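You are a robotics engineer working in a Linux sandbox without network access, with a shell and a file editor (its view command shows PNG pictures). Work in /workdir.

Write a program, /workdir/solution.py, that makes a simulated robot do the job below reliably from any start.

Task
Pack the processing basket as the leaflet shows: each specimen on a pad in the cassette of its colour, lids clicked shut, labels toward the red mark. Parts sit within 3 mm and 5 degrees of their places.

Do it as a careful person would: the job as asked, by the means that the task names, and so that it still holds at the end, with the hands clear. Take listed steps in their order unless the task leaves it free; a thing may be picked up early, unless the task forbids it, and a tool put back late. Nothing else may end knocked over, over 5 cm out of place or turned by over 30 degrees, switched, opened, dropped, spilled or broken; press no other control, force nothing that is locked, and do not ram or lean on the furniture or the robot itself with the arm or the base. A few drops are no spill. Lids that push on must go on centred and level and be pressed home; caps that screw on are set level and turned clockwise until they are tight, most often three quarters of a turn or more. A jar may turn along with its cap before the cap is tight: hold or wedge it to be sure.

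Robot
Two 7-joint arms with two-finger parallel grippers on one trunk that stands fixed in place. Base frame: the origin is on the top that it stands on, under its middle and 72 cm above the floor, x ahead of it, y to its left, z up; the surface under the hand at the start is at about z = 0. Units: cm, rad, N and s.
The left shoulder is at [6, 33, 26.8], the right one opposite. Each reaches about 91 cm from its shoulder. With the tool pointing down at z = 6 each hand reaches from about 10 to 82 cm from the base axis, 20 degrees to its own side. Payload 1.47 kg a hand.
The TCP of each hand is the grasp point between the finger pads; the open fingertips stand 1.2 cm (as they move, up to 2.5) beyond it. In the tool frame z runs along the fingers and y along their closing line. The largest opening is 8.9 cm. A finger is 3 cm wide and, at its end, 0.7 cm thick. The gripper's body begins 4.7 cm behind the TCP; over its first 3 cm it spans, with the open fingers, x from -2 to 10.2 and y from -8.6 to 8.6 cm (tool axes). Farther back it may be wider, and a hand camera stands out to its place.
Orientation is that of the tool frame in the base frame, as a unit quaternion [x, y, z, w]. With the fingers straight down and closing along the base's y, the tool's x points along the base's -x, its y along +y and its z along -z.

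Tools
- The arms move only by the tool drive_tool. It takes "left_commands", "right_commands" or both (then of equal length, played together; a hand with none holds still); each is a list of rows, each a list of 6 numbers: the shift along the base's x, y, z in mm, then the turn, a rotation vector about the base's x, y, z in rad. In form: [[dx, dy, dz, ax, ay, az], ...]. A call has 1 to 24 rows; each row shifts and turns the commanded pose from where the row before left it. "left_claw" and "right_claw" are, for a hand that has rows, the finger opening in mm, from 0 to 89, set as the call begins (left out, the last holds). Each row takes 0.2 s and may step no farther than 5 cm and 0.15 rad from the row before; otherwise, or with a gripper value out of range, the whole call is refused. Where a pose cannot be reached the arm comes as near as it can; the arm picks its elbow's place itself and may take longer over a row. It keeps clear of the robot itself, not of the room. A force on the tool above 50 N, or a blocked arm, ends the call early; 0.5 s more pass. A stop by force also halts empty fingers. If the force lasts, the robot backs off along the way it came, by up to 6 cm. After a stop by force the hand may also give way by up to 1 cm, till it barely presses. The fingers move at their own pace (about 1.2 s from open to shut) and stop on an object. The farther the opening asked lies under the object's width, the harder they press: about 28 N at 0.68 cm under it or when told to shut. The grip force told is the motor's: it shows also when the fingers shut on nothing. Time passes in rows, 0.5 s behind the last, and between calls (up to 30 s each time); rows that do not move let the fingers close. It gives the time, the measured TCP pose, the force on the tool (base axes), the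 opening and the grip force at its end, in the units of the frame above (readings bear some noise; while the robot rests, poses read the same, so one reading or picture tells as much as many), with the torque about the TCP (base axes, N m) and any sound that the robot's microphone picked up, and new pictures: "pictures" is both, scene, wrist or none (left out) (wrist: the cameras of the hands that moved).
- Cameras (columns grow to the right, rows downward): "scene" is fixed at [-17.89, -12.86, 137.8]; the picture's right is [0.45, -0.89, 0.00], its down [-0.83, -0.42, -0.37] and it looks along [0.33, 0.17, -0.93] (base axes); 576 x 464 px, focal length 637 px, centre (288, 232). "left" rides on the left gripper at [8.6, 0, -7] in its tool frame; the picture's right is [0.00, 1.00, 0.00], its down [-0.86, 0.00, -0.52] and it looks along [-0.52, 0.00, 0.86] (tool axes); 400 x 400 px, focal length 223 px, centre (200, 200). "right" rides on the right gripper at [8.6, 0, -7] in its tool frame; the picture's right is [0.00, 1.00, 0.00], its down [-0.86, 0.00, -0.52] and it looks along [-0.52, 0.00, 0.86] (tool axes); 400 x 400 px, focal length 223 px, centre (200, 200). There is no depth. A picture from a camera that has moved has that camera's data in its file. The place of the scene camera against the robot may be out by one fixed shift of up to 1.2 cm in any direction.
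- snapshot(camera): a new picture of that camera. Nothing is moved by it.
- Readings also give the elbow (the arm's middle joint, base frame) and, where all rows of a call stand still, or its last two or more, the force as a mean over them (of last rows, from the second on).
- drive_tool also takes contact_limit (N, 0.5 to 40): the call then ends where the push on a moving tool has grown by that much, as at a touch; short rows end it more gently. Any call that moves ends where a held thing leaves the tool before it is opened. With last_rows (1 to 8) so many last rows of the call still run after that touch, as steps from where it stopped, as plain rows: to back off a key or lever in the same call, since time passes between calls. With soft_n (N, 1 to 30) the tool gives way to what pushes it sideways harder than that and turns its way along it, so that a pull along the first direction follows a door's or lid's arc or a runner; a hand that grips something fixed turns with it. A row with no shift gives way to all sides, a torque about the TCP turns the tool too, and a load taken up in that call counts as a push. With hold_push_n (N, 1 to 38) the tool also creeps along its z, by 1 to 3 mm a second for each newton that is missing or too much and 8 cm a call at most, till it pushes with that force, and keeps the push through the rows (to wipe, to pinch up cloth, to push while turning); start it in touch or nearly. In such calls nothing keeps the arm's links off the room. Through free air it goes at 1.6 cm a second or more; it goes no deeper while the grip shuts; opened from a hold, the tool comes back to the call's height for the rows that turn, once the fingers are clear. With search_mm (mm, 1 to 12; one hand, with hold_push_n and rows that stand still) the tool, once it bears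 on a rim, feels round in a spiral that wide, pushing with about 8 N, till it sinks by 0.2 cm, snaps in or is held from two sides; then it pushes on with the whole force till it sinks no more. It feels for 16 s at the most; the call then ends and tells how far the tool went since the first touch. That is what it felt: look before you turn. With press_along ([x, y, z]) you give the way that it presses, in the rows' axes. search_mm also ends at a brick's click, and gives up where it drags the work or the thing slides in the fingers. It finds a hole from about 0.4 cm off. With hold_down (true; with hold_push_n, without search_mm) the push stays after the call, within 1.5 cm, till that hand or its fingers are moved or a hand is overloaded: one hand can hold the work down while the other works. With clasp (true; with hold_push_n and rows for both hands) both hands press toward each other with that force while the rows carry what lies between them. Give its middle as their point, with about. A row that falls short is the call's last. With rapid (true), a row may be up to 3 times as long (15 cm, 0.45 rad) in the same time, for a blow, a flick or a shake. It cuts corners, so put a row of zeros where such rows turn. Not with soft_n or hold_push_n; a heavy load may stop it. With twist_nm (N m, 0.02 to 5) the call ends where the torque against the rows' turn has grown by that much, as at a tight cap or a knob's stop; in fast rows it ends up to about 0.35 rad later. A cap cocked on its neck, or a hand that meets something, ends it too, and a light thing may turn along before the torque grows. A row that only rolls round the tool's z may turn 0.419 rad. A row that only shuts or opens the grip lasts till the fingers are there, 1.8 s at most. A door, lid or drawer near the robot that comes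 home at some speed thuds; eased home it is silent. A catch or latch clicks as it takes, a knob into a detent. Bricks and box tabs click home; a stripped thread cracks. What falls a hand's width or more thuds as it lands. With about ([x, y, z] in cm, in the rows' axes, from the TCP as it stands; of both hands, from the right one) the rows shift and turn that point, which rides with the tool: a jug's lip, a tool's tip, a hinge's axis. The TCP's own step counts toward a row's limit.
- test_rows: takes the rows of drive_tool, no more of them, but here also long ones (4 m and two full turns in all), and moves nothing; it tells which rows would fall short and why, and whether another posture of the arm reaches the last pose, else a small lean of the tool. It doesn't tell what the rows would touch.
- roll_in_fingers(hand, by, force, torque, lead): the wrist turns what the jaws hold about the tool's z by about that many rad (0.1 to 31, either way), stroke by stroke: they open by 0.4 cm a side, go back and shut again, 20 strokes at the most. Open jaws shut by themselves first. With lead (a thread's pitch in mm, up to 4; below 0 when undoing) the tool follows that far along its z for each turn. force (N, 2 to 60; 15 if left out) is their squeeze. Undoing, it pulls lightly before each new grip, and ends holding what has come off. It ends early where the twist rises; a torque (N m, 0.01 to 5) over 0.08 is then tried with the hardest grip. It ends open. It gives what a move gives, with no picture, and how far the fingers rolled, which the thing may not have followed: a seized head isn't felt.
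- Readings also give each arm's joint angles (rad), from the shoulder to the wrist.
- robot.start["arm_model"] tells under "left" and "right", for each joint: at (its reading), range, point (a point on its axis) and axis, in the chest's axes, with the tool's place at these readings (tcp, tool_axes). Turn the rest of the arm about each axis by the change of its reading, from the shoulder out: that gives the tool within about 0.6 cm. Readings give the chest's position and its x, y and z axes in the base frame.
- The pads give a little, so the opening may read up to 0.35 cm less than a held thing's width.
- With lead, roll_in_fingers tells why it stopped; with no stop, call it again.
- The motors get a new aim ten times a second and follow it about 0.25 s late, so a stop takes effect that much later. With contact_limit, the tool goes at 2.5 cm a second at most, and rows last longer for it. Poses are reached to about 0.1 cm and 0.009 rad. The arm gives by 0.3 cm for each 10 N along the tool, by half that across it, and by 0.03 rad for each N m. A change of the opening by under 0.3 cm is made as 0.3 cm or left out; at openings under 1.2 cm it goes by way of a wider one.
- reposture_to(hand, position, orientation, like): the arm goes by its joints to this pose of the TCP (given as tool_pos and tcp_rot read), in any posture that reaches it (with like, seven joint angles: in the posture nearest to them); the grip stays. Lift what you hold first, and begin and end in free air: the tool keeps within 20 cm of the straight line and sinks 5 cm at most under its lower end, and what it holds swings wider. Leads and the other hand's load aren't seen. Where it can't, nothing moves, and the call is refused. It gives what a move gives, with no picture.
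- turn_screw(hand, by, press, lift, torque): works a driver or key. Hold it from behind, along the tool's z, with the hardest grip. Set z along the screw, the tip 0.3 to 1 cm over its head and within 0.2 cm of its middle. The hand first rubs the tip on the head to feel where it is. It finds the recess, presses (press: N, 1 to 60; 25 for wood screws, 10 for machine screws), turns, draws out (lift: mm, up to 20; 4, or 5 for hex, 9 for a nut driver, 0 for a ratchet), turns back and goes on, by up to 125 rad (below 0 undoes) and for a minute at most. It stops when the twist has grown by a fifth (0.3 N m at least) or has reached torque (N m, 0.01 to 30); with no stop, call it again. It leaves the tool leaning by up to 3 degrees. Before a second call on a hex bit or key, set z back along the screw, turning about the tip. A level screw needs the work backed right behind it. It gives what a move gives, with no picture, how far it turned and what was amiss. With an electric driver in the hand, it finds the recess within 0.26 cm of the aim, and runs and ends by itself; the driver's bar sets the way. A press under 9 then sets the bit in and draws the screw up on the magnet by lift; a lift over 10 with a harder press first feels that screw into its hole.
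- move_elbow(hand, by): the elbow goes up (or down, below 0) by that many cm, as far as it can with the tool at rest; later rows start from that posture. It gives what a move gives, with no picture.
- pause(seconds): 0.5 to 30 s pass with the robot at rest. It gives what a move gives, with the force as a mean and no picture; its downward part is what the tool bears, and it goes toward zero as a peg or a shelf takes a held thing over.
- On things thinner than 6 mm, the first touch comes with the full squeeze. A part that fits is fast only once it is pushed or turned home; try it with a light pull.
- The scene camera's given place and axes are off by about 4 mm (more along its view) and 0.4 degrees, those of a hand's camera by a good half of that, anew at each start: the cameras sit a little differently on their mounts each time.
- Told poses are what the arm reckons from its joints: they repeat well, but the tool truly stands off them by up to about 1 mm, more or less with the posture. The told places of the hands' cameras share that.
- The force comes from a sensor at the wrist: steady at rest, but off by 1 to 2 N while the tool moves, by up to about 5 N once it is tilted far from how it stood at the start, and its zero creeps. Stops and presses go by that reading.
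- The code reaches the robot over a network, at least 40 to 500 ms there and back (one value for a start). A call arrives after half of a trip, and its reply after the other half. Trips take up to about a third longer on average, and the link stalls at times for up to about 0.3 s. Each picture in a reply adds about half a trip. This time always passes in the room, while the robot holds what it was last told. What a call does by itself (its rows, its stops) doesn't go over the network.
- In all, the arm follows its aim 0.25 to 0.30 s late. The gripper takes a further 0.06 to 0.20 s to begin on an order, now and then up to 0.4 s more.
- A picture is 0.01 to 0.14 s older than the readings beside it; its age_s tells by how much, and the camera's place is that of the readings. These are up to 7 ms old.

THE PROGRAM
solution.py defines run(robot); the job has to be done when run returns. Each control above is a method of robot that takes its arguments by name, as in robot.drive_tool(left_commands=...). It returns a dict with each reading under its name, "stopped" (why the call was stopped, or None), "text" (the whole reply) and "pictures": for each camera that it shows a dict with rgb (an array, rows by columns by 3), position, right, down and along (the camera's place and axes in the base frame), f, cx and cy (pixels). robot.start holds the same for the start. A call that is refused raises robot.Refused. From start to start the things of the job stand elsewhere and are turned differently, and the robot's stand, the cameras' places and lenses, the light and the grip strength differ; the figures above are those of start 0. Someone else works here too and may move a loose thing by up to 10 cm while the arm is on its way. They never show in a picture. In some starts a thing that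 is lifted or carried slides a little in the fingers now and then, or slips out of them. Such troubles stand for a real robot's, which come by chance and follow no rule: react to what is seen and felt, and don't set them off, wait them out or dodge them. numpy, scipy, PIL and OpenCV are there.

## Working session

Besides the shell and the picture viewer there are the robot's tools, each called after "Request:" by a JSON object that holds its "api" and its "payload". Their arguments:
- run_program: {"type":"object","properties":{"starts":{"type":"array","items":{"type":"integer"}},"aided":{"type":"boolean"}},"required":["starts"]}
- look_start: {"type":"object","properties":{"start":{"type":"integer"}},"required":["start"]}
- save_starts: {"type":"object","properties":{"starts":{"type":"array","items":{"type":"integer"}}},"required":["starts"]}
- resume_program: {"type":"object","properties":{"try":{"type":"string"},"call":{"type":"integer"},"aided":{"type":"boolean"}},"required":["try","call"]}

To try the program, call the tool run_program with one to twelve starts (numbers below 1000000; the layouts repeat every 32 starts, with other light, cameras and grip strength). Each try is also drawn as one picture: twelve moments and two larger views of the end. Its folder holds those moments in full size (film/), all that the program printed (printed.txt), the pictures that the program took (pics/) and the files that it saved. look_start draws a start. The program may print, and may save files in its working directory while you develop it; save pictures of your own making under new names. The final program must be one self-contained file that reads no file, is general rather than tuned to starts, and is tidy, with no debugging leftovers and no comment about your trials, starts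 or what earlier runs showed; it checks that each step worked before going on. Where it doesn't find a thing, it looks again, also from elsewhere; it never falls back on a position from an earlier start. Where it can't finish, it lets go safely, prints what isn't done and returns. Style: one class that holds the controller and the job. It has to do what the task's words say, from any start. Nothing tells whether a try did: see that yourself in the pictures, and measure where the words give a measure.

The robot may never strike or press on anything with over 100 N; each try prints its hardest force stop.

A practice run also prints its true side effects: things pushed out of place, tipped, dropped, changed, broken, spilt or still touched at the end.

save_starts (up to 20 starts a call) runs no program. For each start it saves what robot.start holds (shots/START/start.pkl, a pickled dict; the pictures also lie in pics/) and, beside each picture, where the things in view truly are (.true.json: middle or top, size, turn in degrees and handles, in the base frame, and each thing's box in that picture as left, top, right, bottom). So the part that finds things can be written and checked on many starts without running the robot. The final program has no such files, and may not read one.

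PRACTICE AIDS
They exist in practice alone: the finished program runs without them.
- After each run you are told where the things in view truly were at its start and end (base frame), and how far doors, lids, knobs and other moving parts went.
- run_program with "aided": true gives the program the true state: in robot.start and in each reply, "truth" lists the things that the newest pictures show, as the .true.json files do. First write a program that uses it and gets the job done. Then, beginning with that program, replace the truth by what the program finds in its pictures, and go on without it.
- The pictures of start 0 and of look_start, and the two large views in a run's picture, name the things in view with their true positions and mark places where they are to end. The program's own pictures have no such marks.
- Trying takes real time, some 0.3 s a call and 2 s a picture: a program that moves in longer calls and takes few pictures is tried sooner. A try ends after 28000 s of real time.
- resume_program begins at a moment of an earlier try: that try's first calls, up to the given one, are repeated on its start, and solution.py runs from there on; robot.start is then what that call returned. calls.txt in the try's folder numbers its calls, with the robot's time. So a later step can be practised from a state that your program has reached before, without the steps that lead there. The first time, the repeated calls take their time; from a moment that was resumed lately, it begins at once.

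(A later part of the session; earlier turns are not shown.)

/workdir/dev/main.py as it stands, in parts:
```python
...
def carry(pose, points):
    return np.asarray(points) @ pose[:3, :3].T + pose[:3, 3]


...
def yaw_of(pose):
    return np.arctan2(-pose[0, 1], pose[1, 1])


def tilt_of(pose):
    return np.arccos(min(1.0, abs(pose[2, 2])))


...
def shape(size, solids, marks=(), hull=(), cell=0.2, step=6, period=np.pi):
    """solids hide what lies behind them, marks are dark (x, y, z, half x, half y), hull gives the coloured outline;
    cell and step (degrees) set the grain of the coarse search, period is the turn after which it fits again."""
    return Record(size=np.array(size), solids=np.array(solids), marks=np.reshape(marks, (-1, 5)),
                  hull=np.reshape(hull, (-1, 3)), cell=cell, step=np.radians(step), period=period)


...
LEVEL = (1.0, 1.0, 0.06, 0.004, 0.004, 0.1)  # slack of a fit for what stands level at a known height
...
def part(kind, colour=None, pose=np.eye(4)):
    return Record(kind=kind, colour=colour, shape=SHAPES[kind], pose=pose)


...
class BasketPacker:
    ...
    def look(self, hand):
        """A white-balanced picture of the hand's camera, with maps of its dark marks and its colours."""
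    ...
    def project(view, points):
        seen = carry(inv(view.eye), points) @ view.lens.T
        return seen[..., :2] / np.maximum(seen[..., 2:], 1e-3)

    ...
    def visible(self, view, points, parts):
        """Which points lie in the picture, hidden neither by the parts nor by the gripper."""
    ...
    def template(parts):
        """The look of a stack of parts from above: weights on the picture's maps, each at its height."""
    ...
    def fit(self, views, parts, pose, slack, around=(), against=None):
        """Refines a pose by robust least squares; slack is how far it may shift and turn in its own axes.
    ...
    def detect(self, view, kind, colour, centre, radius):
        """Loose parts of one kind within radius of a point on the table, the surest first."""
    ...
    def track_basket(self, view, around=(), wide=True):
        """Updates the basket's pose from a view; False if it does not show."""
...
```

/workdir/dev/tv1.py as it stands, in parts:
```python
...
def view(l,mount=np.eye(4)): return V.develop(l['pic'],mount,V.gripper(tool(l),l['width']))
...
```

```bash
cd /workdir; sed -n 520,940p dev/main.py
```

```text
                                       for view, points, rows in zip(views, local, found)])

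            for width in np.maximum((12 * span, 5 * span, 0), 2 * noise):
                error = errors(change)
                slopes = np.array([errors(change + step) - error for step in 1e-4 * np.eye(7)]) / 1e-4
                trust = weight / (1 + (error / width) ** 2) / (3 * noise ** 2)
                change = change - np.linalg.solve(slopes * trust @ slopes.T + np.diag(slack ** -2.0),
                                                  slopes * trust @ error + change / slack ** 2)
            pose = start @ frame(change[:3], change[3:6])
        agree = (weight > 0) & (abs(errors(change)) < 2.5 * noise)
        return Record(pose=pose, count=agree.sum(), probes=len(agree), share=agree.sum() / max(len(agree), 12))

    # ------------------------------------------------------------------ finding things

    def steel_kind(self, view, pose):
        """Tells basket, tier and cover apart, given a tier's pose fitted to their holes."""
        if pose[2, 3] > 1.0:
            return 'basket'
        handle = [(x, y, 2.6) for x in (-1.2, 0, 1.2) for y in (-0.2, 0.2)]
        plate = [(x, y, 0.3) for x in (-4.2, -3.2, 3.2, 4.2) for y in (-1.4, 1.4)]
        handle, plate = (np.median(self.sample(view, view.maps['grey'], carry(pose, p))) for p in (handle, plate))
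        return 'cover' if handle < 0.6 * plate else 'tier'

    def in_basket(self, pose):
        return self.basket is not None and (abs(carry(inv(self.basket), pose[:3, 3])[:2]) < (9, 4)).all()

    def detect(self, view, kind, colour, centre, radius):
        """Loose parts of one kind within radius of a point on the table, the surest first."""
        found = []
        if kind in ('basket', 'tier', 'cover'):
            for score, pose in self.search(view, [part('tier')], upright(*centre, 0.9), radius, np.pi / 2, 3):
                fit = self.fit([view], [part('tier')], pose, LOOSE[:3] + (0.03, 0.03, 0.1))
                if score > 0.3 and fit.share > 0.6 and fit.count > 40 and self.steel_kind(view, fit.pose) == kind:
                    found.append(raised(fit.pose, -1.5) if kind == 'basket' else fit.pose)
        else:
            guess = upright(*centre, GRIPS[kind].rests[-1], self.tray_yaw)
            least = {'cassette': 0.6, 'pad': 0.6, 'specimen': 0.22, 'lid': 0.45}[kind]
            found = [pose for score, pose in self.search(view, [part(kind, colour)], guess, radius, np.pi / 2, 5)
                     if score > least]
        return [part(kind, colour, pose) for pose in found if kind == 'basket' or not self.in_basket(pose)]

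    def stations(self, kind):
        """Places to look from, those where this kind most likely lies first."""
        side = {'basket': 0, 'cassette': 1, 'tier': 1, 'cover': 1}.get(kind, -1)
        spots = [(x, y) for y in (37, 5, -27) for x in (39, 28)]
        spots.sort(key=lambda spot: abs(spot[1] - 5 - 32 * side))
        spots += [(x, y) for x in (55, 70) for y in (10, 35)] + [(33, 55), (33, -45), (20, 15), (20, -15)]
        return [('left' if y > 0 else 'right', upright(x, y, 28, np.pi) @ DOWN) for x, y in spots]

    def survey(self, kind, colour):
        """Yields loose parts of one kind: first those seen before, then what shows from one station after another."""
        def known():
            while match := next((p for p in self.sightings if (p.kind, p.colour) == (kind, colour)), None):
                self.sightings = [p for p in self.sightings if p is not match]
                yield match

        yield from known()
        for hand, station in self.stations(kind):
            self.make_way(hand)
            if self.travel(hand, station):
                view = self.look(hand)
                self.sightings += self.detect(view, kind, colour, carry(view.tool, (-2, 0, 0))[:2], 30)
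                yield from known()

    def inspect(self, view, item):
        """The pose of a loose part in a close view, near where it was last seen or else anywhere; None if not there."""
        alone, steel = [part(item.kind, item.colour)], item.kind in ('tier', 'cover')
        guess = upright(*item.pose[:3, 3], yaw_of(item.pose))

        def candidates():
            yield from (pose for _, pose in self.search(view, alone, guess, 2, 0.15))
            found = self.detect(view, item.kind, item.colour, guess[:2, 3], 13)
            yield from sorted((p.pose for p in found), key=lambda pose: apart(pose, guess))

        for pose in candidates():
            turns = (0, np.pi) if item.kind == 'cassette' else (0,)
            fit = max((self.fit([view], alone, pose @ upright(0, 0, 0, turn), LOOSE) for turn in turns),
                      key=lambda fit: fit.count)
            if fit.share > 0.75 and fit.count > 18 and (not steel or self.steel_kind(view, fit.pose) == item.kind):
                return fit.pose
        return None

    def track_basket(self, view, around=(), wide=True):
        """Updates the basket's pose from a view; False if it does not show."""
        for radius, spread in ((1.5, 0.08), (13, np.pi / 2))[:1 + wide]:
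            pose = self.search(view, self.packed, upright(*self.basket[:2, 3], 0, yaw_of(self.basket)), radius, spread)
            fit = self.fit([view], self.packed, pose[0][1], LEVEL, around)
            if fit.share > 0.7 and fit.count > 15:
                self.basket = fit.pose
                return True
        return False

    def find_basket(self):
        for seen in self.survey('basket', None):
            self.basket = seen.pose
            if all(self.calibrate(hand) for hand in HANDS[::-1]):
                return
        raise Setback('the basket was not found')

    def calibrate(self, hand):
        """Circles over the basket to learn how the camera sits on the hand, and on which side the red mark is."""
        self.make_way(hand)
        self.set_opening(hand, 8.9)
        for _ in range(4):
            views, poses = [], []
            distance, bearing = self.polar(hand, self.basket)
            for twist in np.radians((-135, -45, 45, 135)):
                if self.travel(hand, self.outward(hand, distance, bearing, 13) @ upright(0, 0, 0, -twist)):
                    view = self.look(hand)
                    if not self.track_basket(view):
                        break
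                    views.append(view)
                    poses.append(self.fit([view], self.packed, self.basket, LOOSE).pose)
                    if apart(poses[0], poses[-1]) > 1.5:
                        break
            if len(views) > 2 and self.solve_mount(hand, views, poses) and self.read_mark(views):
                return True
        return False

    def solve_mount(self, hand, views, poses):
        corners = [(x, y, 1.8) for x in (-6, 6) for y in (-3, 3)]

        def errors(x):
            true = carry(upright(x[6], x[7], 0, x[8]), corners)
            seen = [carry(view.told @ frame(x[:3], x[3:6]) @ inv(view.eye) @ pose, corners)
                    for view, pose in zip(views, poses)]
            return np.r_[np.ravel(seen - true) / 0.06, x[:3] / 0.25, x[3:6] / 0.0045]

        solution = least_squares(errors, np.r_[np.zeros(6), self.basket[:2, 3], yaw_of(self.basket)])
        if np.sqrt(np.mean(solution.fun ** 2)) > 1.5:
            return False
        x = solution.x
        self.mount[hand], self.basket = frame(x[:3], x[3:6]), upright(x[6], x[7], 0, x[8])
        for view in views:
            view.eye = view.told @ self.mount[hand]
        return True

    def read_mark(self, views):
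        """Turns the basket's frame so that the red mark lies at -y."""
        strip = [(x, -y, 0.7) for x in np.linspace(-1.8, 1.8, 9) for y in (4.3, 4.5, 4.7)]
        turned = self.basket @ upright(0, 0, 0, np.pi)
        here, there = (max(self.sample(view, view.maps['red'], carry(pose, strip)).mean() for view in views)
                       for pose in (self.basket, turned))
        if there > here:
            self.basket = turned
        return max(here, there) > 2 * min(here, there) + 0.1

    # ------------------------------------------------------------------ picking

    @staticmethod
    def grasps(kind):
        """The two tool poses that hold a part, in its frame."""
        grip = GRIPS[kind]
        return [upright(0, 0, grip.tips + finger_tip(grip.width), grip.across + flip) @ DOWN for flip in (0, np.pi)]

    @staticmethod
    def alike(item, pose):
        """The poses in which a part looks and fits as in this one."""
        return [pose @ upright(0, 0, 0, turn) for turn in np.arange(0, 6, item.shape.period)]

    def options(self, item, target):
        """Ways to bring a part to the target as (hand, grasp, twist on arrival), the easiest first."""
        ways = []
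        for hand in HANDS:
            for grasp in self.grasps(item.kind):
                place = min((pose @ grasp for pose in self.alike(item, self.basket @ target)),
                            key=lambda pose: self.strain(hand, pose))
                strain = self.strain(hand, item.pose @ grasp) + self.strain(hand, place)
                ways.append((strain + 0.3 * (hand in self.parked), hand, grasp, self.twist(hand, place)))
        return [way[1:] for way in sorted(ways, key=lambda way: way[0])]

    def hover(self, item, target):
        """Brings a hand over the part, such that it can go on to grasp it."""
        for hand, grasp, onward in self.options(item, target):
            low = item.pose @ grasp
            if self.polar(hand, low)[0] < 72:
                self.make_way(hand)
                if self.travel(hand, at_height(low, max(TRAVEL_Z, low[2, 3] + 7)), [low], onward):
                    return hand, grasp
        raise Setback(f'no hand reaches the {item.kind}')

    @staticmethod
    def resting(item, pose):
        """Snaps a measured pose to the surface that the part lies on."""
        rest = min(GRIPS[item.kind].rests, key=lambda z: abs(z - pose[2, 3]))
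        if tilt_of(pose) > 0.07:
            return pose
        return upright(*pose[:2, 3], rest if abs(rest - pose[2, 3]) < 0.25 else pose[2, 3], yaw_of(pose))

    def pick(self, item, target):
        """Looks until the part is found lying still, then takes it. False if it is not there."""
        grip, alone = GRIPS[item.kind], [part(item.kind, item.colour)]
        for _ in range(5):
            hand, grasp = self.hover(item, target)
            if abs(self.state[hand + '_width'] - grip.width - grip.room) > 0.15:
                self.set_opening(hand, grip.width + grip.room)
            high = self.look(hand)
            pose = self.inspect(high, item)
            if pose is None:
                return False
            before, item.pose = item.pose, self.resting(item, pose)
            if apart(before, pose) > 2 or abs(wrap(yaw_of(before) - yaw_of(pose))) > 0.3:
                continue
            clear = item.shape.size[2] - grip.tips + 0.9
            self.move(hand, raised(item.pose @ grasp, clear))
            fit = self.fit([high, self.look(hand)], alone, pose, LOOSE)
            if fit.share < 0.7:
                continue
            item.pose = self.resting(item, fit.pose)
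            self.move(hand, raised(item.pose @ grasp, clear))
            if self.feel(hand, item.pose @ grasp, 0.25) and self.tool(hand)[2, 3] > (item.pose @ grasp)[2, 3] + 0.3:
                continue
            self.set_opening(hand, grip.width - grip.squeeze)
            if abs(self.state[hand + '_width'] - grip.width) > 0.25:
                self.set_opening(hand, grip.width + grip.room)
                continue
            item.hand, item.pose = hand, inv(self.tool(hand)) @ item.pose
            item.pose[1, 3] = 0
            self.held = item
            self.move(hand, raised(self.aim[hand], 2), step=0.7)
            return True
        return False

    def check_hold(self, hand):
        item = self.held
        if item and item.hand == hand:
            grip = GRIPS[item.kind]
            if self.state[hand + '_width'] < grip.width - grip.squeeze + 0.12:
                self.lose(item)

    def lose(self, item):
        pose = self.tool(item.hand) @ item.pose
        self.held = None
        self.sightings.insert(0, part(item.kind, item.colour, upright(*pose[:2, 3], 0.4, yaw_of(pose))))
        raise Setback(f'the {item.kind} left the fingers')

    def measure_hold(self, view, against=None):
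        """Updates how the part sits in the fingers; returns it as it stands in the room."""
        item = self.held
        alone, expected = [part(item.kind, item.colour)], view.tool @ item.pose
        axis = int(GRIPS[item.kind].across == 0)
        slack = np.array([0.5, 0.5, 0.1 if item.kind == 'pad' else 0.3, 0.005, 0.005, 0.005])
        slack[axis], slack[3 + axis] = 0.04, 0.06
        best = self.fit([view], alone, expected, slack, against=against)
        if best.share < 0.85 or len(item.shape.marks):
            guesses = [raised(expected, -drop) @ frame(turn=pitch * np.eye(3)[axis])
                       for drop in (0, 0.35, 0.7) for pitch in (0, 0.06, -0.06, 0.13, -0.13)]
            pose = max((self.search(view, alone, guess, 1.5, 0)[0] for guess in guesses), key=lambda match: match[0])[1]
            best = max(best, self.fit([view], alone, pose, slack, against=against), key=lambda fit: fit.count)
        if best.share < 0.5:
            raise Setback(f'the {item.kind} is not seen in the fingers')
        item.pose = inv(view.tool) @ best.pose
        return part(item.kind, item.colour, best.pose)

    # ------------------------------------------------------------------ placing

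    def release_pose(self, item, target):
        """The tool pose at which the held part is let go: seated, or with the fingertips on its cassette's rim."""
        pose = target @ inv(item.pose)
        if item.kind in ('pad', 'specimen'):
            rim = self.basket[2, 3] + self.cassette_at(inv(self.basket) @ target).pose[2, 3] + 1.7
            pose = at_height(pose, rim + finger_tip(self.state[item.hand + '_width']))
        return raised(pose, 0.1) if item.kind == 'lid' else pose

    def cassette_at(self, target):
        return min((p for p in self.packed if p.kind == 'cassette'), key=lambda p: norm((p.pose - target)[:3, 3]))

    def viewpoints(self, item, low):
        """Poses near the place of release from which the camera sees past the held part."""
        top = at_height(low, max(TRAVEL_Z - 0.5, low[2, 3] + 5.5))
        if item.kind in ('tier', 'cover'):
            poses = [at_height(low, TRAVEL_Z + 0.5) @ upright(-3, side * 12, 0) for side in (1, -1)]
            return sorted(poses, key=lambda pose: abs(self.polar(item.hand, pose)[0] - 35))
        return [top @ upright(-back, 0, 0) for back in (5, 2.5)]

    def approach(self, item, target):
        """Carries the part to a viewpoint at the basket and looks until the basket is found standing still."""
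        hand = item.hand
        for _ in range(5):
            before = self.basket
            goals = sorted(self.alike(item, target), key=lambda goal: self.strain(hand, before @ goal @ inv(item.pose)))
            for goal in goals:
                low = self.release_pose(item, before @ goal)
                if any(self.travel(hand, pose, [at_height(low, pose[2, 3]), low]) for pose in self.viewpoints(item, low)):
                    break
            else:
                raise Setback(f'the place of the {item.kind} is out of reach')
            view = self.look(hand)
            held = self.measure_hold(view)
            if not self.track_basket(view, [held]):
                self.seek_basket(hand)
            elif apart(before, self.basket) < 0.5 and abs(wrap(yaw_of(before) - yaw_of(self.basket))) < 0.06:
                return goal
        raise Setback('the basket was not found standing still')

    def seek_basket(self, hand):
        """Looks for the basket from higher up and from the sides."""
        for x, y in ((-4, 0), (-4, 12), (-4, -12), (8, 0), (-14, 0)):
            pose = at_height(frame((self.basket - self.aim[hand])[:3, 3]) @ self.aim[hand], 20) @ upright(x, y, 0)
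            if self.travel(hand, pose):
                view = self.look(hand)
                if self.track_basket(view, self.placed([self.held], view.tool) if self.held else []):
                    return
        raise Setback('the basket is lost from sight')

    def settle(self, hand, goal):
        """Moves to a pose and takes out what the arm then misses of it."""
        self.move(hand, goal)
        for _ in range(2):
            miss = (goal - self.tool(hand))[:3, 3] * (1, 1, 0)
            if norm(miss) > 0.05:
                self.move(hand, frame(miss) @ self.aim[hand])

    def lower(self, item, goal):
        """Sets the held part down in its place; False if it meets something too soon, or nothing."""
        hand = item.hand
        cassette = self.cassette_at(goal) if item.kind in ('pad', 'specimen') else None
        entry = {'cassette': 2.9, 'tier': 4.4, 'cover': 1.8}.get(item.kind, 1.3)
        low = self.release_pose(item, self.basket @ goal)
        self.move(hand, at_height(low, self.aim[hand][2, 3]))
        self.move(hand, raised(low, entry))
        self.measure_hold(self.look(hand), cassette and cassette.colour)
        low = self.release_pose(item, self.basket @ goal)
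        self.settle(hand, raised(low, entry - 0.3))
        self.feel(hand, at_height(self.aim[hand], low[2, 3] - 0.5))
        return abs(self.tool(hand)[2, 3] - low[2, 3]) < 0.3

    def check_seat(self, hand, item, goal):
        """Looks at the part that was let go; returns its pose in the basket if it sits in its place."""
        tool = self.aim[hand]
        back = 0 if item.kind in ('tier', 'cover') else 4.5
        if not self.go_straight(hand, at_height(tool, max(TRAVEL_Z, tool[2, 3] + 5.5)) @ upright(-back, 0, 0)):
            self.move(hand, at_height(tool, max(TRAVEL_Z, tool[2, 3] + 5.5)))
        view = self.look(hand)
        if back:
            self.track_basket(view, [part(item.kind, item.colour, self.basket @ goal)], wide=False)
        alone, around = [part(item.kind, item.colour)], self.placed(self.packed, self.basket)
        against = {'pad': self.cassette_at(goal).colour, 'specimen': 'teal'}[item.kind] \
            if item.kind in ('pad', 'specimen') else None
        pose = self.basket @ goal if item.colour else self.search(view, alone, self.basket @ goal, 1.2, 0.1)[0][1]
        fit = self.fit([view], alone, pose, (0.3, 0.3, 0.3, 0.05, 0.05, 0.05), around, against)
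        error = inv(self.basket @ goal) @ fit.pose
        self.note(item, fit, error)
        if fit.share > 0.6 and norm(error[:2, 3]) < 0.27 and abs(error[2, 3]) < 0.3 and norm(turn_of(error)) < 0.075:
            return goal @ upright(*error[:2, 3], 0, yaw_of(error))
        self.sightings.insert(0, part(item.kind, item.colour, fit.pose))
        raise Setback(f'the {item.kind} does not sit in its place')

    def note(self, *_):
        pass

    def press_lid(self, hand, lid):
        """Presses on the lid's middle with shut fingers, harder each time, until it clicks."""
        tool = self.aim[hand]
        top = self.basket @ lid.pose @ upright(0, 0, 0.7 + finger_tip(0))
        top = upright(*top[:3, 3], yaw_of(tool)) @ DOWN
        self.set_opening(hand, 0)
        self.move(hand, at_height(top, tool[2, 3]))
        self.move(hand, raised(top, 0.7))
        if not self.feel(hand, raised(top, -0.5)):
            raise Setback('the lid was not felt')
        for force in (14, 26, 38):
            self.drive(hand, [self.aim[hand]] * 6, hold_push_n=force)
            if self.state['heard']:
                break
        clicked = self.state['heard']
        self.move(hand, raised(top, 2))
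        if not clicked:
            raise Setback('the lid did not click')

    def install(self, kind, colour, target):
        """Fetches a part and puts it at the target, a pose in the basket's frame."""
        problem = None
        for _ in range(6):
            try:
                if not self.held and not any(self.pick(item, target) for item in self.survey(kind, colour)):
                    raise Setback(f'no {kind} was found')
                item = self.held
                goal = self.approach(item, target)
                if not self.lower(item, goal):
                    raise Setback(f'the {kind} did not go into its place')
                self.held = None
                self.set_opening(item.hand, GRIPS[kind].width + 0.7)
                self.move(item.hand, raised(self.aim[item.hand], 2), step=0.7)
                self.packed.append(part(kind, colour, self.check_seat(item.hand, item, goal)))
                return item.hand
            except Setback as setback:
                problem = setback
                self.note(setback)
        raise problem

    # ------------------------------------------------------------------ the job

    def pack_tier(self, floor, colours):
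        for colour, side in zip(colours, (-1, 1)):
            self.install('cassette', colour, upright(side * SEAT_X, 0, floor))
        cassettes = self.packed[-2:]
        for cassette in cassettes:
            self.install('pad', 'teal', cassette.pose @ upright(0, CAVITY_Y, 0.27))
        for cassette in cassettes:
            self.install('specimen', cassette.colour, cassette.pose @ upright(0, CAVITY_Y, 0.67))
        for cassette in cassettes:
            hand = self.install('lid', None, cassette.pose @ upright(0, CAVITY_Y, 1.4))
            self.press_lid(hand, self.packed[-1])

    def run(self):
        try:
            self.find_basket()
            self.pack_tier(*TIERS[0])
            self.install('tier', None, upright(0, 0, TIER_Z))
            self.pack_tier(*TIERS[1])
            self.install('cover', None, upright(0, 0, COVER_Z))
            print('The basket is packed.')
        except Setback as setback:
            print('Not finished:', setback)
        for hand in HANDS:
            self.park(hand)


def run(robot):
    BasketPacker(robot).run()
```

```bash
cd /workdir; cat dev/debug.py; ls runs/010_start7 runs/010_start7/*/ | head -50; cat runs/010_start7/printed.txt | head -150
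```

```text
# ======== development harness ========
import pickle, time, traceback
np.set_printoptions(precision=2, suppress=True, linewidth=200)
def fmt(T): return '[%.2f %.2f %.2f y%.1f t%.1f]' % (*T[:3, 3], np.degrees(yaw_of(T)), np.degrees(tilt_of(T)))
NAMES = {'basket': 'processing', 'tier': 'upper tier', 'cover': 'basket cover', 'cassette': 'large cassette', 'lid': 'cassette lid', 'pad': 'biopsy', 'specimen': 'inked'}
class Spy:
    def __init__(s, robot): s.r = robot; s.Refused = robot.Refused; s.start = robot.start; s.n = 0; s.truth = None; s.pic = None
    def __getattr__(s, name):
        f = getattr(s.r, name)
        def call(**kw):
            s.n += 1
            try: r = f(**kw)
            except s.Refused as e:
                print('  #%d REFUSED' % s.n, name, str(e)[:200]); raise
            if name == 'snapshot': s.truth = r.get('truth'); s.pic = r['pictures'][kw['camera']]
            elif name == 'test_rows':
                if 'every row' not in r['text']: print('  #%d test' % s.n, r['text'][:150].replace('\n', ' '))
            else:
                h = kw.get('hand') or ('left' if 'left_commands' in kw else 'right')
                if r['stopped'] or r.get('heard') or name != 'drive_tool' or 'short' in r['text'] or h + '_claw' in kw and kw[h + '_claw'] < r[h + '_width'] * 10 - 1 or 'hold_push_n' in kw:
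                    print('  #%d' % s.n, name[:5], h, 't', r['t'], r[h + '_tool_pos'], 'F', r[h + '_force'], 'w', r[h + '_width'], r[h + '_finger_force'], 'q', np.round(r[h + '_joint angles'], 1), r.get('heard') or '', (r['stopped'] or '')[:110], r['text'][:200] if 'short' in r['text'] else '')
            return r
        return call
class Debug(BasketPacker):
    def __init__(s, robot):
        super().__init__(Spy(robot)); s.views = []; s.t0 = time.time()
    def true(s, kind, pose):
        c = [t for t in s.robot.truth or [] if NAMES[kind] in t['name']]
        if not c: return ''
        t = min(c, key=lambda t: norm(np.array(t['centre']) - carry(pose, (0, 0, SHAPES[kind].size[2] / 2))))
        d = carry(pose, (0, 0, SHAPES[kind].size[2] / 2 if kind != 'basket' else 3.85)) - t['centre']
        return 'err %s yaw %.1f tilt %s' % (d, np.degrees(wrap(yaw_of(pose) - np.radians(t['yaw']), SHAPES[kind].period)), t['tilt'])
    def look(s, hand):
        v = super().look(hand); v.n = len(s.views)
        s.views.append(dict(hand=hand, pic=s.robot.pic, truth=s.robot.truth, state={k: x for k, x in s.state.items() if k.startswith(hand)}, mount=s.mount[hand], call=s.robot.n, basket=s.basket,
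                            packed=[(p.kind, p.colour, p.pose) for p in s.packed], held=s.held and (s.held.kind, s.held.colour, s.held.pose)))
        return v
    def detect(s, view, kind, colour, centre, radius):
        r = super().detect(view, kind, colour, centre, radius); print('  v%d detect' % view.n, kind, colour, radius, [fmt(p.pose) for p in r]); return r
    def inspect(s, view, item):
        r = super().inspect(view, item); print('  v%d inspect' % view.n, r is not None and fmt(r), r is not None and s.true(item.kind, r), s.lastfit); return r
    def fit(s, views, *a, **k):
        r = super().fit(views, *a, **k); s.lastfit = '(%d/%d)' % (r.count, r.probes)
        if len(views) > 1: print('  v%d both' % views[1].n, fmt(r.pose), s.true(a[0][0].kind, r.pose), s.lastfit)
        return r
    def track_basket(s, view, *a, **k):
        r = super().track_basket(view, *a, **k); print('  v%d basket' % view.n, r, fmt(s.basket), s.true('basket', s.basket), s.lastfit); return r
    def solve_mount(s, hand, *a):
        r = super().solve_mount(hand, *a); print('  mount', hand, r, s.mount[hand][:3, 3], turn_of(s.mount[hand]) * 1000, fmt(s.basket), s.true('basket', s.basket)); return r
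    def measure_hold(s, view, *a):
        r = super().measure_hold(view, *a); print('  v%d hold' % view.n, fmt(s.held.pose), s.true(r.kind, r.pose), s.lastfit); return r
    def lower(s, item, goal):
        r = super().lower(item, goal); print('  lower', r, (s.tool(item.hand) - s.release_pose(item, s.basket @ goal))[:3, 3]); return r
    def note(s, *a):
        if len(a) == 1: print('SETBACK #%d' % s.robot.n, a[0])
        else: print('  v%d seat' % (len(s.views) - 1), fmt(a[2]), s.true(a[0].kind, a[1].pose), s.lastfit)
    def install(s, kind, colour, target):
        print('== %s %s #%d t=%s real=%d' % (kind, colour, s.robot.n, s.state['t'], time.time() - s.t0)); return super().install(kind, colour, target)
def run(robot):
    d = Debug(robot)
    try: d.run()
    except Exception: print(traceback.format_exc())
    print('calls', d.robot.n, 'views', len(d.views), 'real', int(time.time() - d.t0))
    pickle.dump(d.views, open('views.pkl', 'wb'))
runs/010_start7:
calls.txt
film
film.png
pics
printed.txt
solution.py
views.pkl

runs/010_start7/film/:
00_0s.png
01_18s.png
02_50s.png
03_66s.png
04_93s.png
05_112s.png
06_150s.png
07_179s.png
08_229s.png
09_271s.png
10_342s.png
11_389s.png

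runs/010_start7/pics/:
000_left.json
000_left.png
000_right.json
000_right.png
000_scene.json
000_scene.png
008_left.json
008_left.png
015_right.json
015_right.png
019_right.json
019_right.png
022_right.json
022_right.png
026_right.json
026_right.png
036_left.json
036_left.png
040_left.json
040_left.png
043_left.json
043_left.png
048_left.json
048_left.png
051_left.json
051_left.png
  v0 detect basket None 30 ['[24.52 6.10 -0.39 y75.8 t0.7]']
  v1 basket True [23.77 6.62 0.01 y75.3 t0.2] err [ 0.17  0.02 -0.04] yaw 0.3 tilt 0 (203/203)
  v2 basket True [23.66 6.73 -0.01 y75.4 t0.2] err [ 0.07  0.12 -0.06] yaw 0.4 tilt 0 (210/210)
  v3 basket True [23.56 6.61 -0.02 y75.3 t0.1] err [-0.03  0.01 -0.07] yaw 0.3 tilt 0 (205/205)
  v4 basket True [23.68 6.50 -0.01 y75.3 t0.0] err [ 0.08 -0.1  -0.06] yaw 0.3 tilt 0 (207/207)
  mount right True [0.06 0.02 0.01] [-0.43  2.18  1.15] [23.67 6.61 0.00 y75.3 t0.0] err [ 0.07  0.01 -0.05] yaw 0.3 tilt 0
  v5 basket True [22.57 6.88 -0.39 y-104.3 t0.1] err [-1.02  0.28 -0.44] yaw 0.7 tilt 0 (198/219)
  v6 basket True [23.51 6.44 -0.34 y-104.2 t0.1] err [-0.09 -0.16 -0.39] yaw 0.8 tilt 0 (210/210)
  v7 basket True [24.62 6.22 -0.35 y-104.3 t0.1] err [ 1.02 -0.38 -0.4 ] yaw 0.7 tilt 0 (200/218)
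  mount left False [0. 0. 0.] [0. 0. 0.] [24.62 6.22 -0.35 y-104.3 t0.1] err [ 1.02 -0.38 -0.4 ] yaw 0.7 tilt 0
  v8 basket True [23.48 6.62 -0.39 y-104.3 t0.0] err [-0.11  0.02 -0.44] yaw 0.7 tilt 0 (218/218)
  v9 basket True [23.51 6.43 -0.34 y-104.2 t0.1] err [-0.09 -0.17 -0.39] yaw 0.8 tilt 0 (208/208)
  v10 basket True [24.59 6.23 -0.35 y-104.3 t0.2] err [ 0.98 -0.37 -0.4 ] yaw 0.7 tilt 0 (189/218)
  v11 basket True [23.67 6.61 -0.35 y-104.2 t0.0] err [ 0.07  0.01 -0.4 ] yaw 0.8 tilt 0 (209/209)
  mount left False [0. 0. 0.] [0. 0. 0.] [23.67 6.61 -0.35 y-104.2 t0.0] err [ 0.07  0.01 -0.4 ] yaw 0.8 tilt 0
  v12 basket True [22.57 6.87 -0.38 y-104.2 t0.1] err [-1.03  0.27 -0.43] yaw 0.8 tilt 0 (198/218)
  v13 basket True [23.52 6.44 -0.35 y-104.3 t0.1] err [-0.08 -0.15 -0.4 ] yaw 0.7 tilt 0 (210/210)
  v14 basket True [24.61 6.21 -0.37 y-104.3 t0.1] err [ 1.01 -0.38 -0.42] yaw 0.7 tilt 0 (199/218)
  mount left False [0. 0. 0.] [0. 0. 0.] [24.61 6.21 -0.37 y-104.3 t0.1] err [ 1.01 -0.38 -0.42] yaw 0.7 tilt 0
  v15 basket True [23.48 6.64 -0.38 y-104.3 t0.1] err [-0.11  0.05 -0.43] yaw 0.7 tilt 0 (218/218)
  v16 basket True [23.52 6.44 -0.35 y-104.2 t0.1] err [-0.08 -0.16 -0.4 ] yaw 0.8 tilt 0 (208/208)
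  v17 basket True [24.62 6.20 -0.34 y-104.3 t0.2] err [ 1.01 -0.39 -0.39] yaw 0.7 tilt 0 (191/218)
  v18 basket True [23.66 6.63 -0.37 y-104.3 t0.1] err [ 0.06  0.02 -0.42] yaw 0.7 tilt 0 (210/210)
  mount left False [0. 0. 0.] [0. 0. 0.] [23.66 6.63 -0.37 y-104.3 t0.1] err [ 0.06  0.02 -0.42] yaw 0.7 tilt 0
  v19 detect basket None 30 ['[23.56 6.39 -0.36 y75.6 t0.4]']
  v20 basket True [23.67 6.64 0.02 y75.3 t0.1] err [ 0.07  0.03 -0.03] yaw 0.3 tilt 0 (205/205)
  v21 basket True [23.67 6.61 0.03 y75.3 t0.2] err [ 0.07 -0.   -0.02] yaw 0.3 tilt 0 (207/207)
  v22 basket True [23.68 6.60 0.01 y75.3 t0.1] err [ 0.09 -0.01 -0.04] yaw 0.3 tilt 0 (206/206)
  v23 basket True [23.69 6.65 -0.02 y75.3 t0.1] err [ 0.1   0.04 -0.07] yaw 0.3 tilt 0 (207/207)
  mount right True [ 0.05 -0.    0.01] [-0.53  2.23  1.2 ] [23.68 6.62 0.00 y75.3 t0.0] err [ 0.08  0.02 -0.05] yaw 0.3 tilt 0
  v24 basket True [22.53 6.91 -0.38 y-104.3 t0.0] err [-1.07  0.3  -0.43] yaw 0.7 tilt 0 (197/218)
  v25 basket True [23.52 6.47 -0.34 y-104.2 t0.1] err [-0.07 -0.12 -0.39] yaw 0.8 tilt 0 (210/210)
  v26 basket True [24.64 6.25 -0.37 y-104.3 t0.0] err [ 1.04 -0.35 -0.42] yaw 0.7 tilt 0 (199/218)
  mount left False [0. 0. 0.] [0. 0. 0.] [24.64 6.25 -0.37 y-104.3 t0.0] err [ 1.04 -0.35 -0.42] yaw 0.7 tilt 0
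  v27 basket True [23.48 6.66 -0.37 y-104.3 t0.1] err [-0.12  0.06 -0.42] yaw 0.7 tilt 0 (218/218)
  v28 basket True [23.49 6.46 -0.34 y-104.3 t0.1] err [-0.11 -0.14 -0.39] yaw 0.7 tilt 0 (208/208)
  v29 basket True [24.62 6.24 -0.36 y-104.3 t0.1] err [ 1.01 -0.36 -0.41] yaw 0.7 tilt 0 (188/218)
  v30 basket True [23.70 6.66 -0.37 y-104.2 t0.1] err [ 0.1   0.05 -0.42] yaw 0.8 tilt 0 (211/211)
  mount left False [0. 0. 0.] [0. 0. 0.] [23.70 6.66 -0.37 y-104.2 t0.1] err [ 0.1   0.05 -0.42] yaw 0.8 tilt 0
  v31 basket True [22.55 6.91 -0.37 y-104.3 t0.1] err [-1.05  0.31 -0.42] yaw 0.7 tilt 0 (195/218)
  v32 basket True [23.49 6.46 -0.33 y-104.2 t0.1] err [-0.11 -0.14 -0.38] yaw 0.8 tilt 0 (210/210)
  v33 basket True [24.62 6.24 -0.36 y-104.3 t0.1] err [ 1.02 -0.35 -0.41] yaw 0.7 tilt 0 (197/218)
  mount left False [0. 0. 0.] [0. 0. 0.] [24.62 6.24 -0.36 y-104.3 t0.1] err [ 1.02 -0.35 -0.41] yaw 0.7 tilt 0
  v34 basket True [23.48 6.67 -0.38 y-104.3 t0.0] err [-0.11  0.07 -0.43] yaw 0.7 tilt 0 (218/218)
  v35 basket True [23.51 6.44 -0.33 y-104.2 t0.1] err [-0.09 -0.15 -0.38] yaw 0.8 tilt 0 (207/207)
  v36 basket True [24.62 6.24 -0.35 y-104.3 t0.1] err [ 1.02 -0.36 -0.4 ] yaw 0.7 tilt 0 (189/219)
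  v37 basket True [23.68 6.64 -0.36 y-104.2 t0.1] err [ 0.08  0.03 -0.41] yaw 0.8 tilt 0 (211/211)
  mount left False [0. 0. 0.] [0. 0. 0.] [23.68 6.64 -0.36 y-104.2 t0.1] err [ 0.08  0.03 -0.41] yaw 0.8 tilt 0
  v38 detect basket None 30 []
  v39 detect basket None 30 []
  v40 detect basket None 30 ['[23.52 6.78 -0.01 y75.1 t0.9]']
  v41 basket True [23.71 6.63 0.04 y75.3 t0.1] err [ 0.11  0.02 -0.01] yaw 0.3 tilt 0 (208/208)
  v42 basket True [23.69 6.64 -0.00 y75.3 t0.2] err [ 0.09  0.03 -0.05] yaw 0.3 tilt 0 (207/207)
  v43 basket True [23.70 6.62 -0.01 y75.3 t0.1] err [ 0.1   0.01 -0.06] yaw 0.3 tilt 0 (205/205)
  v44 basket True [23.66 6.63 -0.01 y75.3 t0.1] err [ 0.06  0.02 -0.06] yaw 0.3 tilt 0 (209/209)
  mount right True [ 0.05 -0.01  0.01] [-0.81  2.26  1.26] [23.69 6.62 0.00 y75.3 t0.0] err [ 0.09  0.02 -0.05] yaw 0.3 tilt 0
  v45 basket True [22.49 6.95 -0.37 y-104.4 t0.1] err [-1.11  0.34 -0.42] yaw 0.6 tilt 0 (197/218)
  v46 basket True [23.47 6.50 -0.33 y-104.3 t0.0] err [-0.12 -0.1  -0.38] yaw 0.7 tilt 0 (210/210)
  v47 basket True [24.62 6.25 -0.35 y-104.3 t0.0] err [ 1.02 -0.35 -0.4 ] yaw 0.7 tilt 0 (201/218)
  mount left False [0. 0. 0.] [0. 0. 0.] [24.62 6.25 -0.35 y-104.3 t0.0] err [ 1.02 -0.35 -0.4 ] yaw 0.7 tilt 0
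  v48 basket True [23.44 6.67 -0.35 y-104.4 t0.1] err [-0.15  0.07 -0.4 ] yaw 0.6 tilt 0 (218/218)
  v49 basket True [23.48 6.47 -0.33 y-104.3 t0.1] err [-0.12 -0.12 -0.38] yaw 0.7 tilt 0 (207/207)
  v50 basket True [24.60 6.24 -0.35 y-104.3 t0.1] err [ 0.99 -0.35 -0.4 ] yaw 0.7 tilt 0 (189/219)
  v51 basket True [23.68 6.67 -0.37 y-104.2 t0.1] err [ 0.08  0.06 -0.42] yaw 0.8 tilt 0 (211/211)
  mount left False [0. 0. 0.] [0. 0. 0.] [23.68 6.67 -0.37 y-104.2 t0.1] err [ 0.08  0.06 -0.42] yaw 0.8 tilt 0
  v52 basket True [22.51 6.94 -0.36 y-104.4 t0.1] err [-1.09  0.34 -0.41] yaw 0.6 tilt 0 (197/218)
  v53 basket True [23.48 6.51 -0.32 y-104.3 t0.0] err [-0.12 -0.09 -0.37] yaw 0.7 tilt 0 (210/210)
  v54 basket True [24.60 6.29 -0.34 y-104.3 t0.1] err [ 1.01 -0.31 -0.39] yaw 0.7 tilt 0 (199/219)
  mount left False [0. 0. 0.] [0. 0. 0.] [24.60 6.29 -0.34 y-104.3 t0.1] err [ 1.01 -0.31 -0.39] yaw 0.7 tilt 0
  v55 basket True [23.43 6.72 -0.38 y-104.4 t0.0] err [-0.16  0.12 -0.43] yaw 0.6 tilt 0 (218/218)
  v56 basket True [23.48 6.51 -0.29 y-104.3 t0.1] err [-0.11 -0.09 -0.34] yaw 0.7 tilt 0 (207/207)
  v57 basket True [24.59 6.26 -0.36 y-104.3 t0.1] err [ 0.98 -0.34 -0.41] yaw 0.7 tilt 0 (188/220)
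  v58 basket True [23.70 6.67 -0.35 y-104.3 t0.1] err [ 0.1   0.07 -0.4 ] yaw 0.7 tilt 0 (211/211)
  mount left False [0. 0. 0.] [0. 0. 0.] [23.70 6.67 -0.35 y-104.3 t0.1] err [ 0.1   0.07 -0.4 ] yaw 0.7 tilt 0
  v59 detect basket None 30 []
  v60 detect basket None 30 []
  v61 detect basket None 30 []
  #221 test left hand would fall short: row 3 (row 3: joint 1 at its end (1 is at the shoulder); short by 2.7 cm and 0.0 rad; no clear posture reaches the last po
  #224 repos left t 361.2 [27.98, 33.93, 13.03] F [0.1, -0.1, -0.2] w 8.89 0.0 q [-0.  -0.8 -0.   3.  -0.   1.  -0. ]   
  #225 test left hand would fall short: row 4 (row 4: the arm is stretched; short by 0.8 cm and 0.0 rad; no clear posture reaches the last pose from here; it does
  #226 repos left t 366.1 [27.98, 33.84, 12.95] F [0.2, 0.2, 0.0] w 8.89 0.1 q [ 0.4 -0.2 -0.4  2.5  3.  -0.8 -3. ]   
  #227 test left hand would fall short: row 3, 4 (row 3: joint 1, 6 at its end (1 is at the shoulder); short by 3.8 cm and 0.0 rad; no clear posture reaches the l
  #228 repos left t 375.0 [27.99, 33.93, 13.0] F [0.2, 0.3, 0.1] w 8.89 0.0 q [-0.5 -0.2  0.4  2.5 -3.  -0.8  3. ]   
  #231 repos left t 381.3 [27.95, 33.91, 12.97] F [0.3, -0.2, -0.5] w 8.89 0.1 q [-0.  -0.8  0.   3.   0.   1.  -0. ]   
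  #233 drive left t 385.0 [65.77, 34.84, 26.31] F [-4.6, -0.4, -1.7] w 8.89 0.1 q [-0.   0.4  0.   1.4  0.   1.3 -0. ]  stopped in row 14 (left hand): the force on the tool passed its limit at 55 N (the readings are from after the 
Not finished: the left hand was stopped on its way
calls 235 views 62 real 693
```

```bash
cd /workdir; python3 dev/mont.py /tmp/a.png 3 1.3 runs/010_start7/pics/008_left.png runs/010_start7/pics/015_right.png runs/010_start7/pics/019_right.png runs/010_start7/pics/036_left.png runs/010_start7/pics/040_left.png runs/010_start7/pics/043_left.png; cat dev/mont.py; cat shots/7/*.true.json 2>/dev/null | head -c 1500; ls shots/7 shots/7/pics
```

```text
import sys,cv2,numpy as np
out=sys.argv[1]; cols=int(sys.argv[2]); sc=float(sys.argv[3]); fs=sys.argv[4:]
ims=[]
for f in fs:
    im=cv2.imread(f); im=cv2.resize(im,None,fx=sc,fy=sc,interpolation=cv2.INTER_CUBIC if sc>1 else cv2.INTER_AREA)
    cv2.putText(im,f.split('/')[-1],(5,im.shape[0]-8),0,0.5,(0,255,255),1); ims.append(im)
H=max(i.shape[0] for i in ims); W=max(i.shape[1] for i in ims)
o=np.zeros((H*((len(ims)+cols-1)//cols),W*cols,3),np.uint8)
for k,i in enumerate(ims): o[H*(k//cols):H*(k//cols)+i.shape[0],W*(k%cols):W*(k%cols)+i.shape[1]]=i
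cv2.imwrite(out,o)
shots/7:
pics
start.pkl

shots/7/pics:
000_left.json
000_left.png
000_left.true.json
000_right.json
000_right.png
000_right.true.json
000_scene.json
000_scene.png
000_scene.true.json
```

View /tmp/a.png

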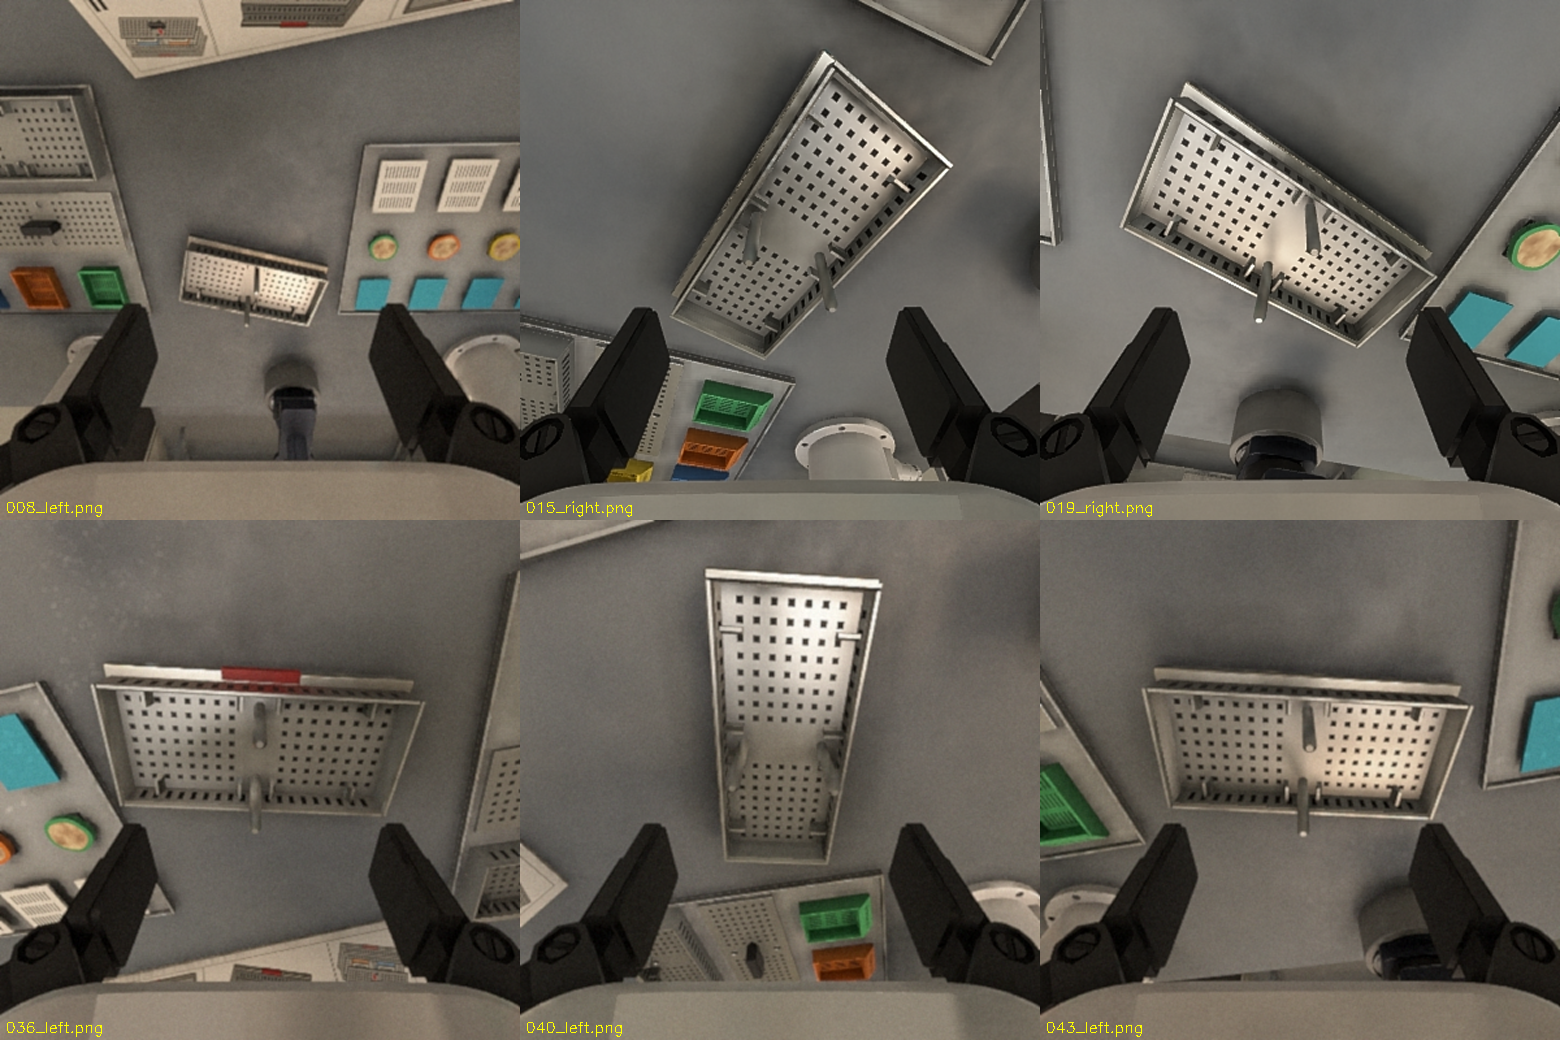

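View /workdir/start0/pics/000_scene.png

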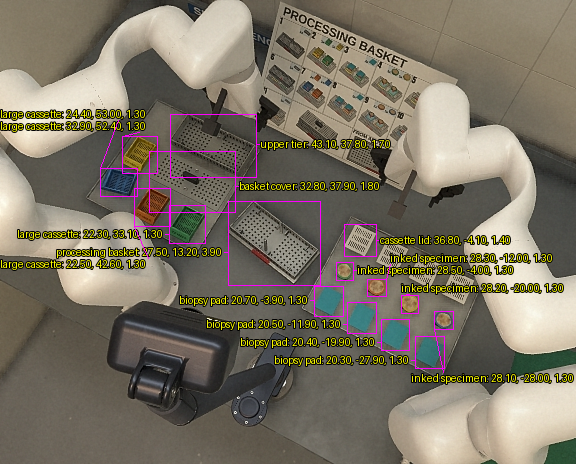

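```bash
cd /workdir; cat > dev/off.py <<'EOF'
# offline replay of recorded views
import sys, pickle, time, glob
sys.path.insert(0, '/workdir/dev')
from main import *
import main
np.set_printoptions(precision=2, suppress=True, linewidth=200)
def fmt(T): return '[%.2f %.2f %.2f y%.1f t%.1f]' % (*T[:3, 3], np.degrees(yaw_of(T)), np.degrees(tilt_of(T)))
class Fake:
    Refused = Exception
    def __init__(s, start): s.start = start
    def snapshot(s, camera): return {'pictures': {camera: s.pic}}
def packer(start=7):
    return BasketPacker(Fake(pickle.load(open('/workdir/shots/%d/start.pkl' % (start % 32), 'rb'))))
def views(run): return pickle.load(open(glob.glob('/workdir/runs/%03d_*/views.pkl' % run)[0], 'rb'))
def load(b, d):
    b.robot.pic = d['pic']; b.state.update(d['state']); b.mount[d['hand']] = d['mount']; b.basket = d['basket']
    b.packed = [part(*p) for p in d['packed']]
    b.held = part(*d['held']) if d['held'] else None
    if b.held: b.held.hand = d['hand']
    return b.look(d['hand'])
def draw(b, view, parts, scale=2.5):
    im = cv2.resize(np.clip(view.rgb[..., ::-1] * 1.2, 0, 255).astype('u1'), None, fx=scale, fy=scale, interpolation=cv2.INTER_CUBIC)
    for p in parts:
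        for pts, col in ((p.shape.marks[:, :3], (0, 0, 255)), (p.shape.hull, (255, 0, 255))):
            if len(pts):
                w = carry(p.pose, pts)
                for q, ok in zip(b.project(view, w), b.visible(view, w, parts)):
                    cv2.circle(im, tuple(np.round((q + 0.5) * scale - 0.5).astype(int).tolist()), 2, col if ok else (255, 128, 0), -1)
    return im
EOF
cat > /tmp/t1.py <<'EOF'
import sys; sys.path.insert(0,'/workdir/dev')
from off import *
b=packer(); V=views(10)
t=time.process_time(); v=load(b,V[0]); print('look',time.process_time()-t)
for kind,col in (('basket',None),('cassette','green'),('pad','teal'),('specimen','green'),('lid',None)):
    t=time.process_time(); r=b.detect(v,kind,col,carry(v.tool,(-2,0,0))[:2],30); print(kind,[fmt(p.pose) for p in r],time.process_time()-t)
v=load(b,V[5])
t=time.process_time(); b.template(b.packed); print('template',time.process_time()-t)
t=time.process_time(); b.track_basket(v); print('track',time.process_time()-t)
t=time.process_time(); b.fit([v],b.packed,b.basket,LEVEL); print('fit',time.process_time()-t)
print(cv2.getNumThreads())
EOF
python3 /tmp/t1.py; head -30 runs/010_start7/calls.txt
```

```text
look 0.037554089999999984
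basket ['[24.52 6.10 -0.39 y75.8 t0.7]'] 0.5510115390000001
cassette ['[22.55 27.67 0.40 y84.0 t0.0]'] 0.05042666800000006
pad ['[21.26 -11.11 1.10 y-84.0 t0.0]', '[21.30 -19.15 1.10 y-84.0 t0.0]', '[21.50 -26.77 1.10 y-84.0 t0.0]'] 0.051842515000000144
specimen ['[29.26 -10.97 0.90 y-0.0 t0.0]', '[24.26 28.83 0.90 y-0.0 t0.0]', '[20.46 28.83 0.90 y-0.0 t0.0]'] 0.0022354680000000737
lid ['[37.30 -10.98 1.10 y-87.0 t0.0]', '[37.41 -18.89 1.10 y-87.0 t0.0]', '[27.31 -1.90 1.10 y78.0 t0.0]', '[21.97 13.86 1.10 y-12.0 t0.0]', '[21.73 28.06 1.10 y3.0 t0.0]'] 0.34717636399999985
template 0.006535014999999866
track 0.029771819000000033
fit 0.017366036000000085
2
1 0.2 s test_rows
2 5.8 s drive_tool
3 6.9 s drive_tool
4 7.2 s test_rows
5 12.8 s drive_tool
6 13.1 s snapshot
7 14.1 s test_rows
8 17.1 s drive_tool
9 18.2 s drive_tool
10 18.5 s test_rows
11 22.4 s drive_tool
12 22.7 s snapshot
13 23.2 s test_rows
14 26.6 s drive_tool
15 26.9 s snapshot
16 27.4 s test_rows
17 30.9 s drive_tool
18 31.2 s snapshot
19 31.7 s test_rows
20 35.2 s drive_tool
21 35.5 s snapshot
22 36.0 s test_rows
23 41.7 s drive_tool
24 43.1 s drive_tool
25 44.2 s drive_tool
26 44.5 s test_rows
27 50.2 s drive_tool
28 51.4 s drive_tool
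29 51.7 s snapshot
30 52.2 s test_rows
```

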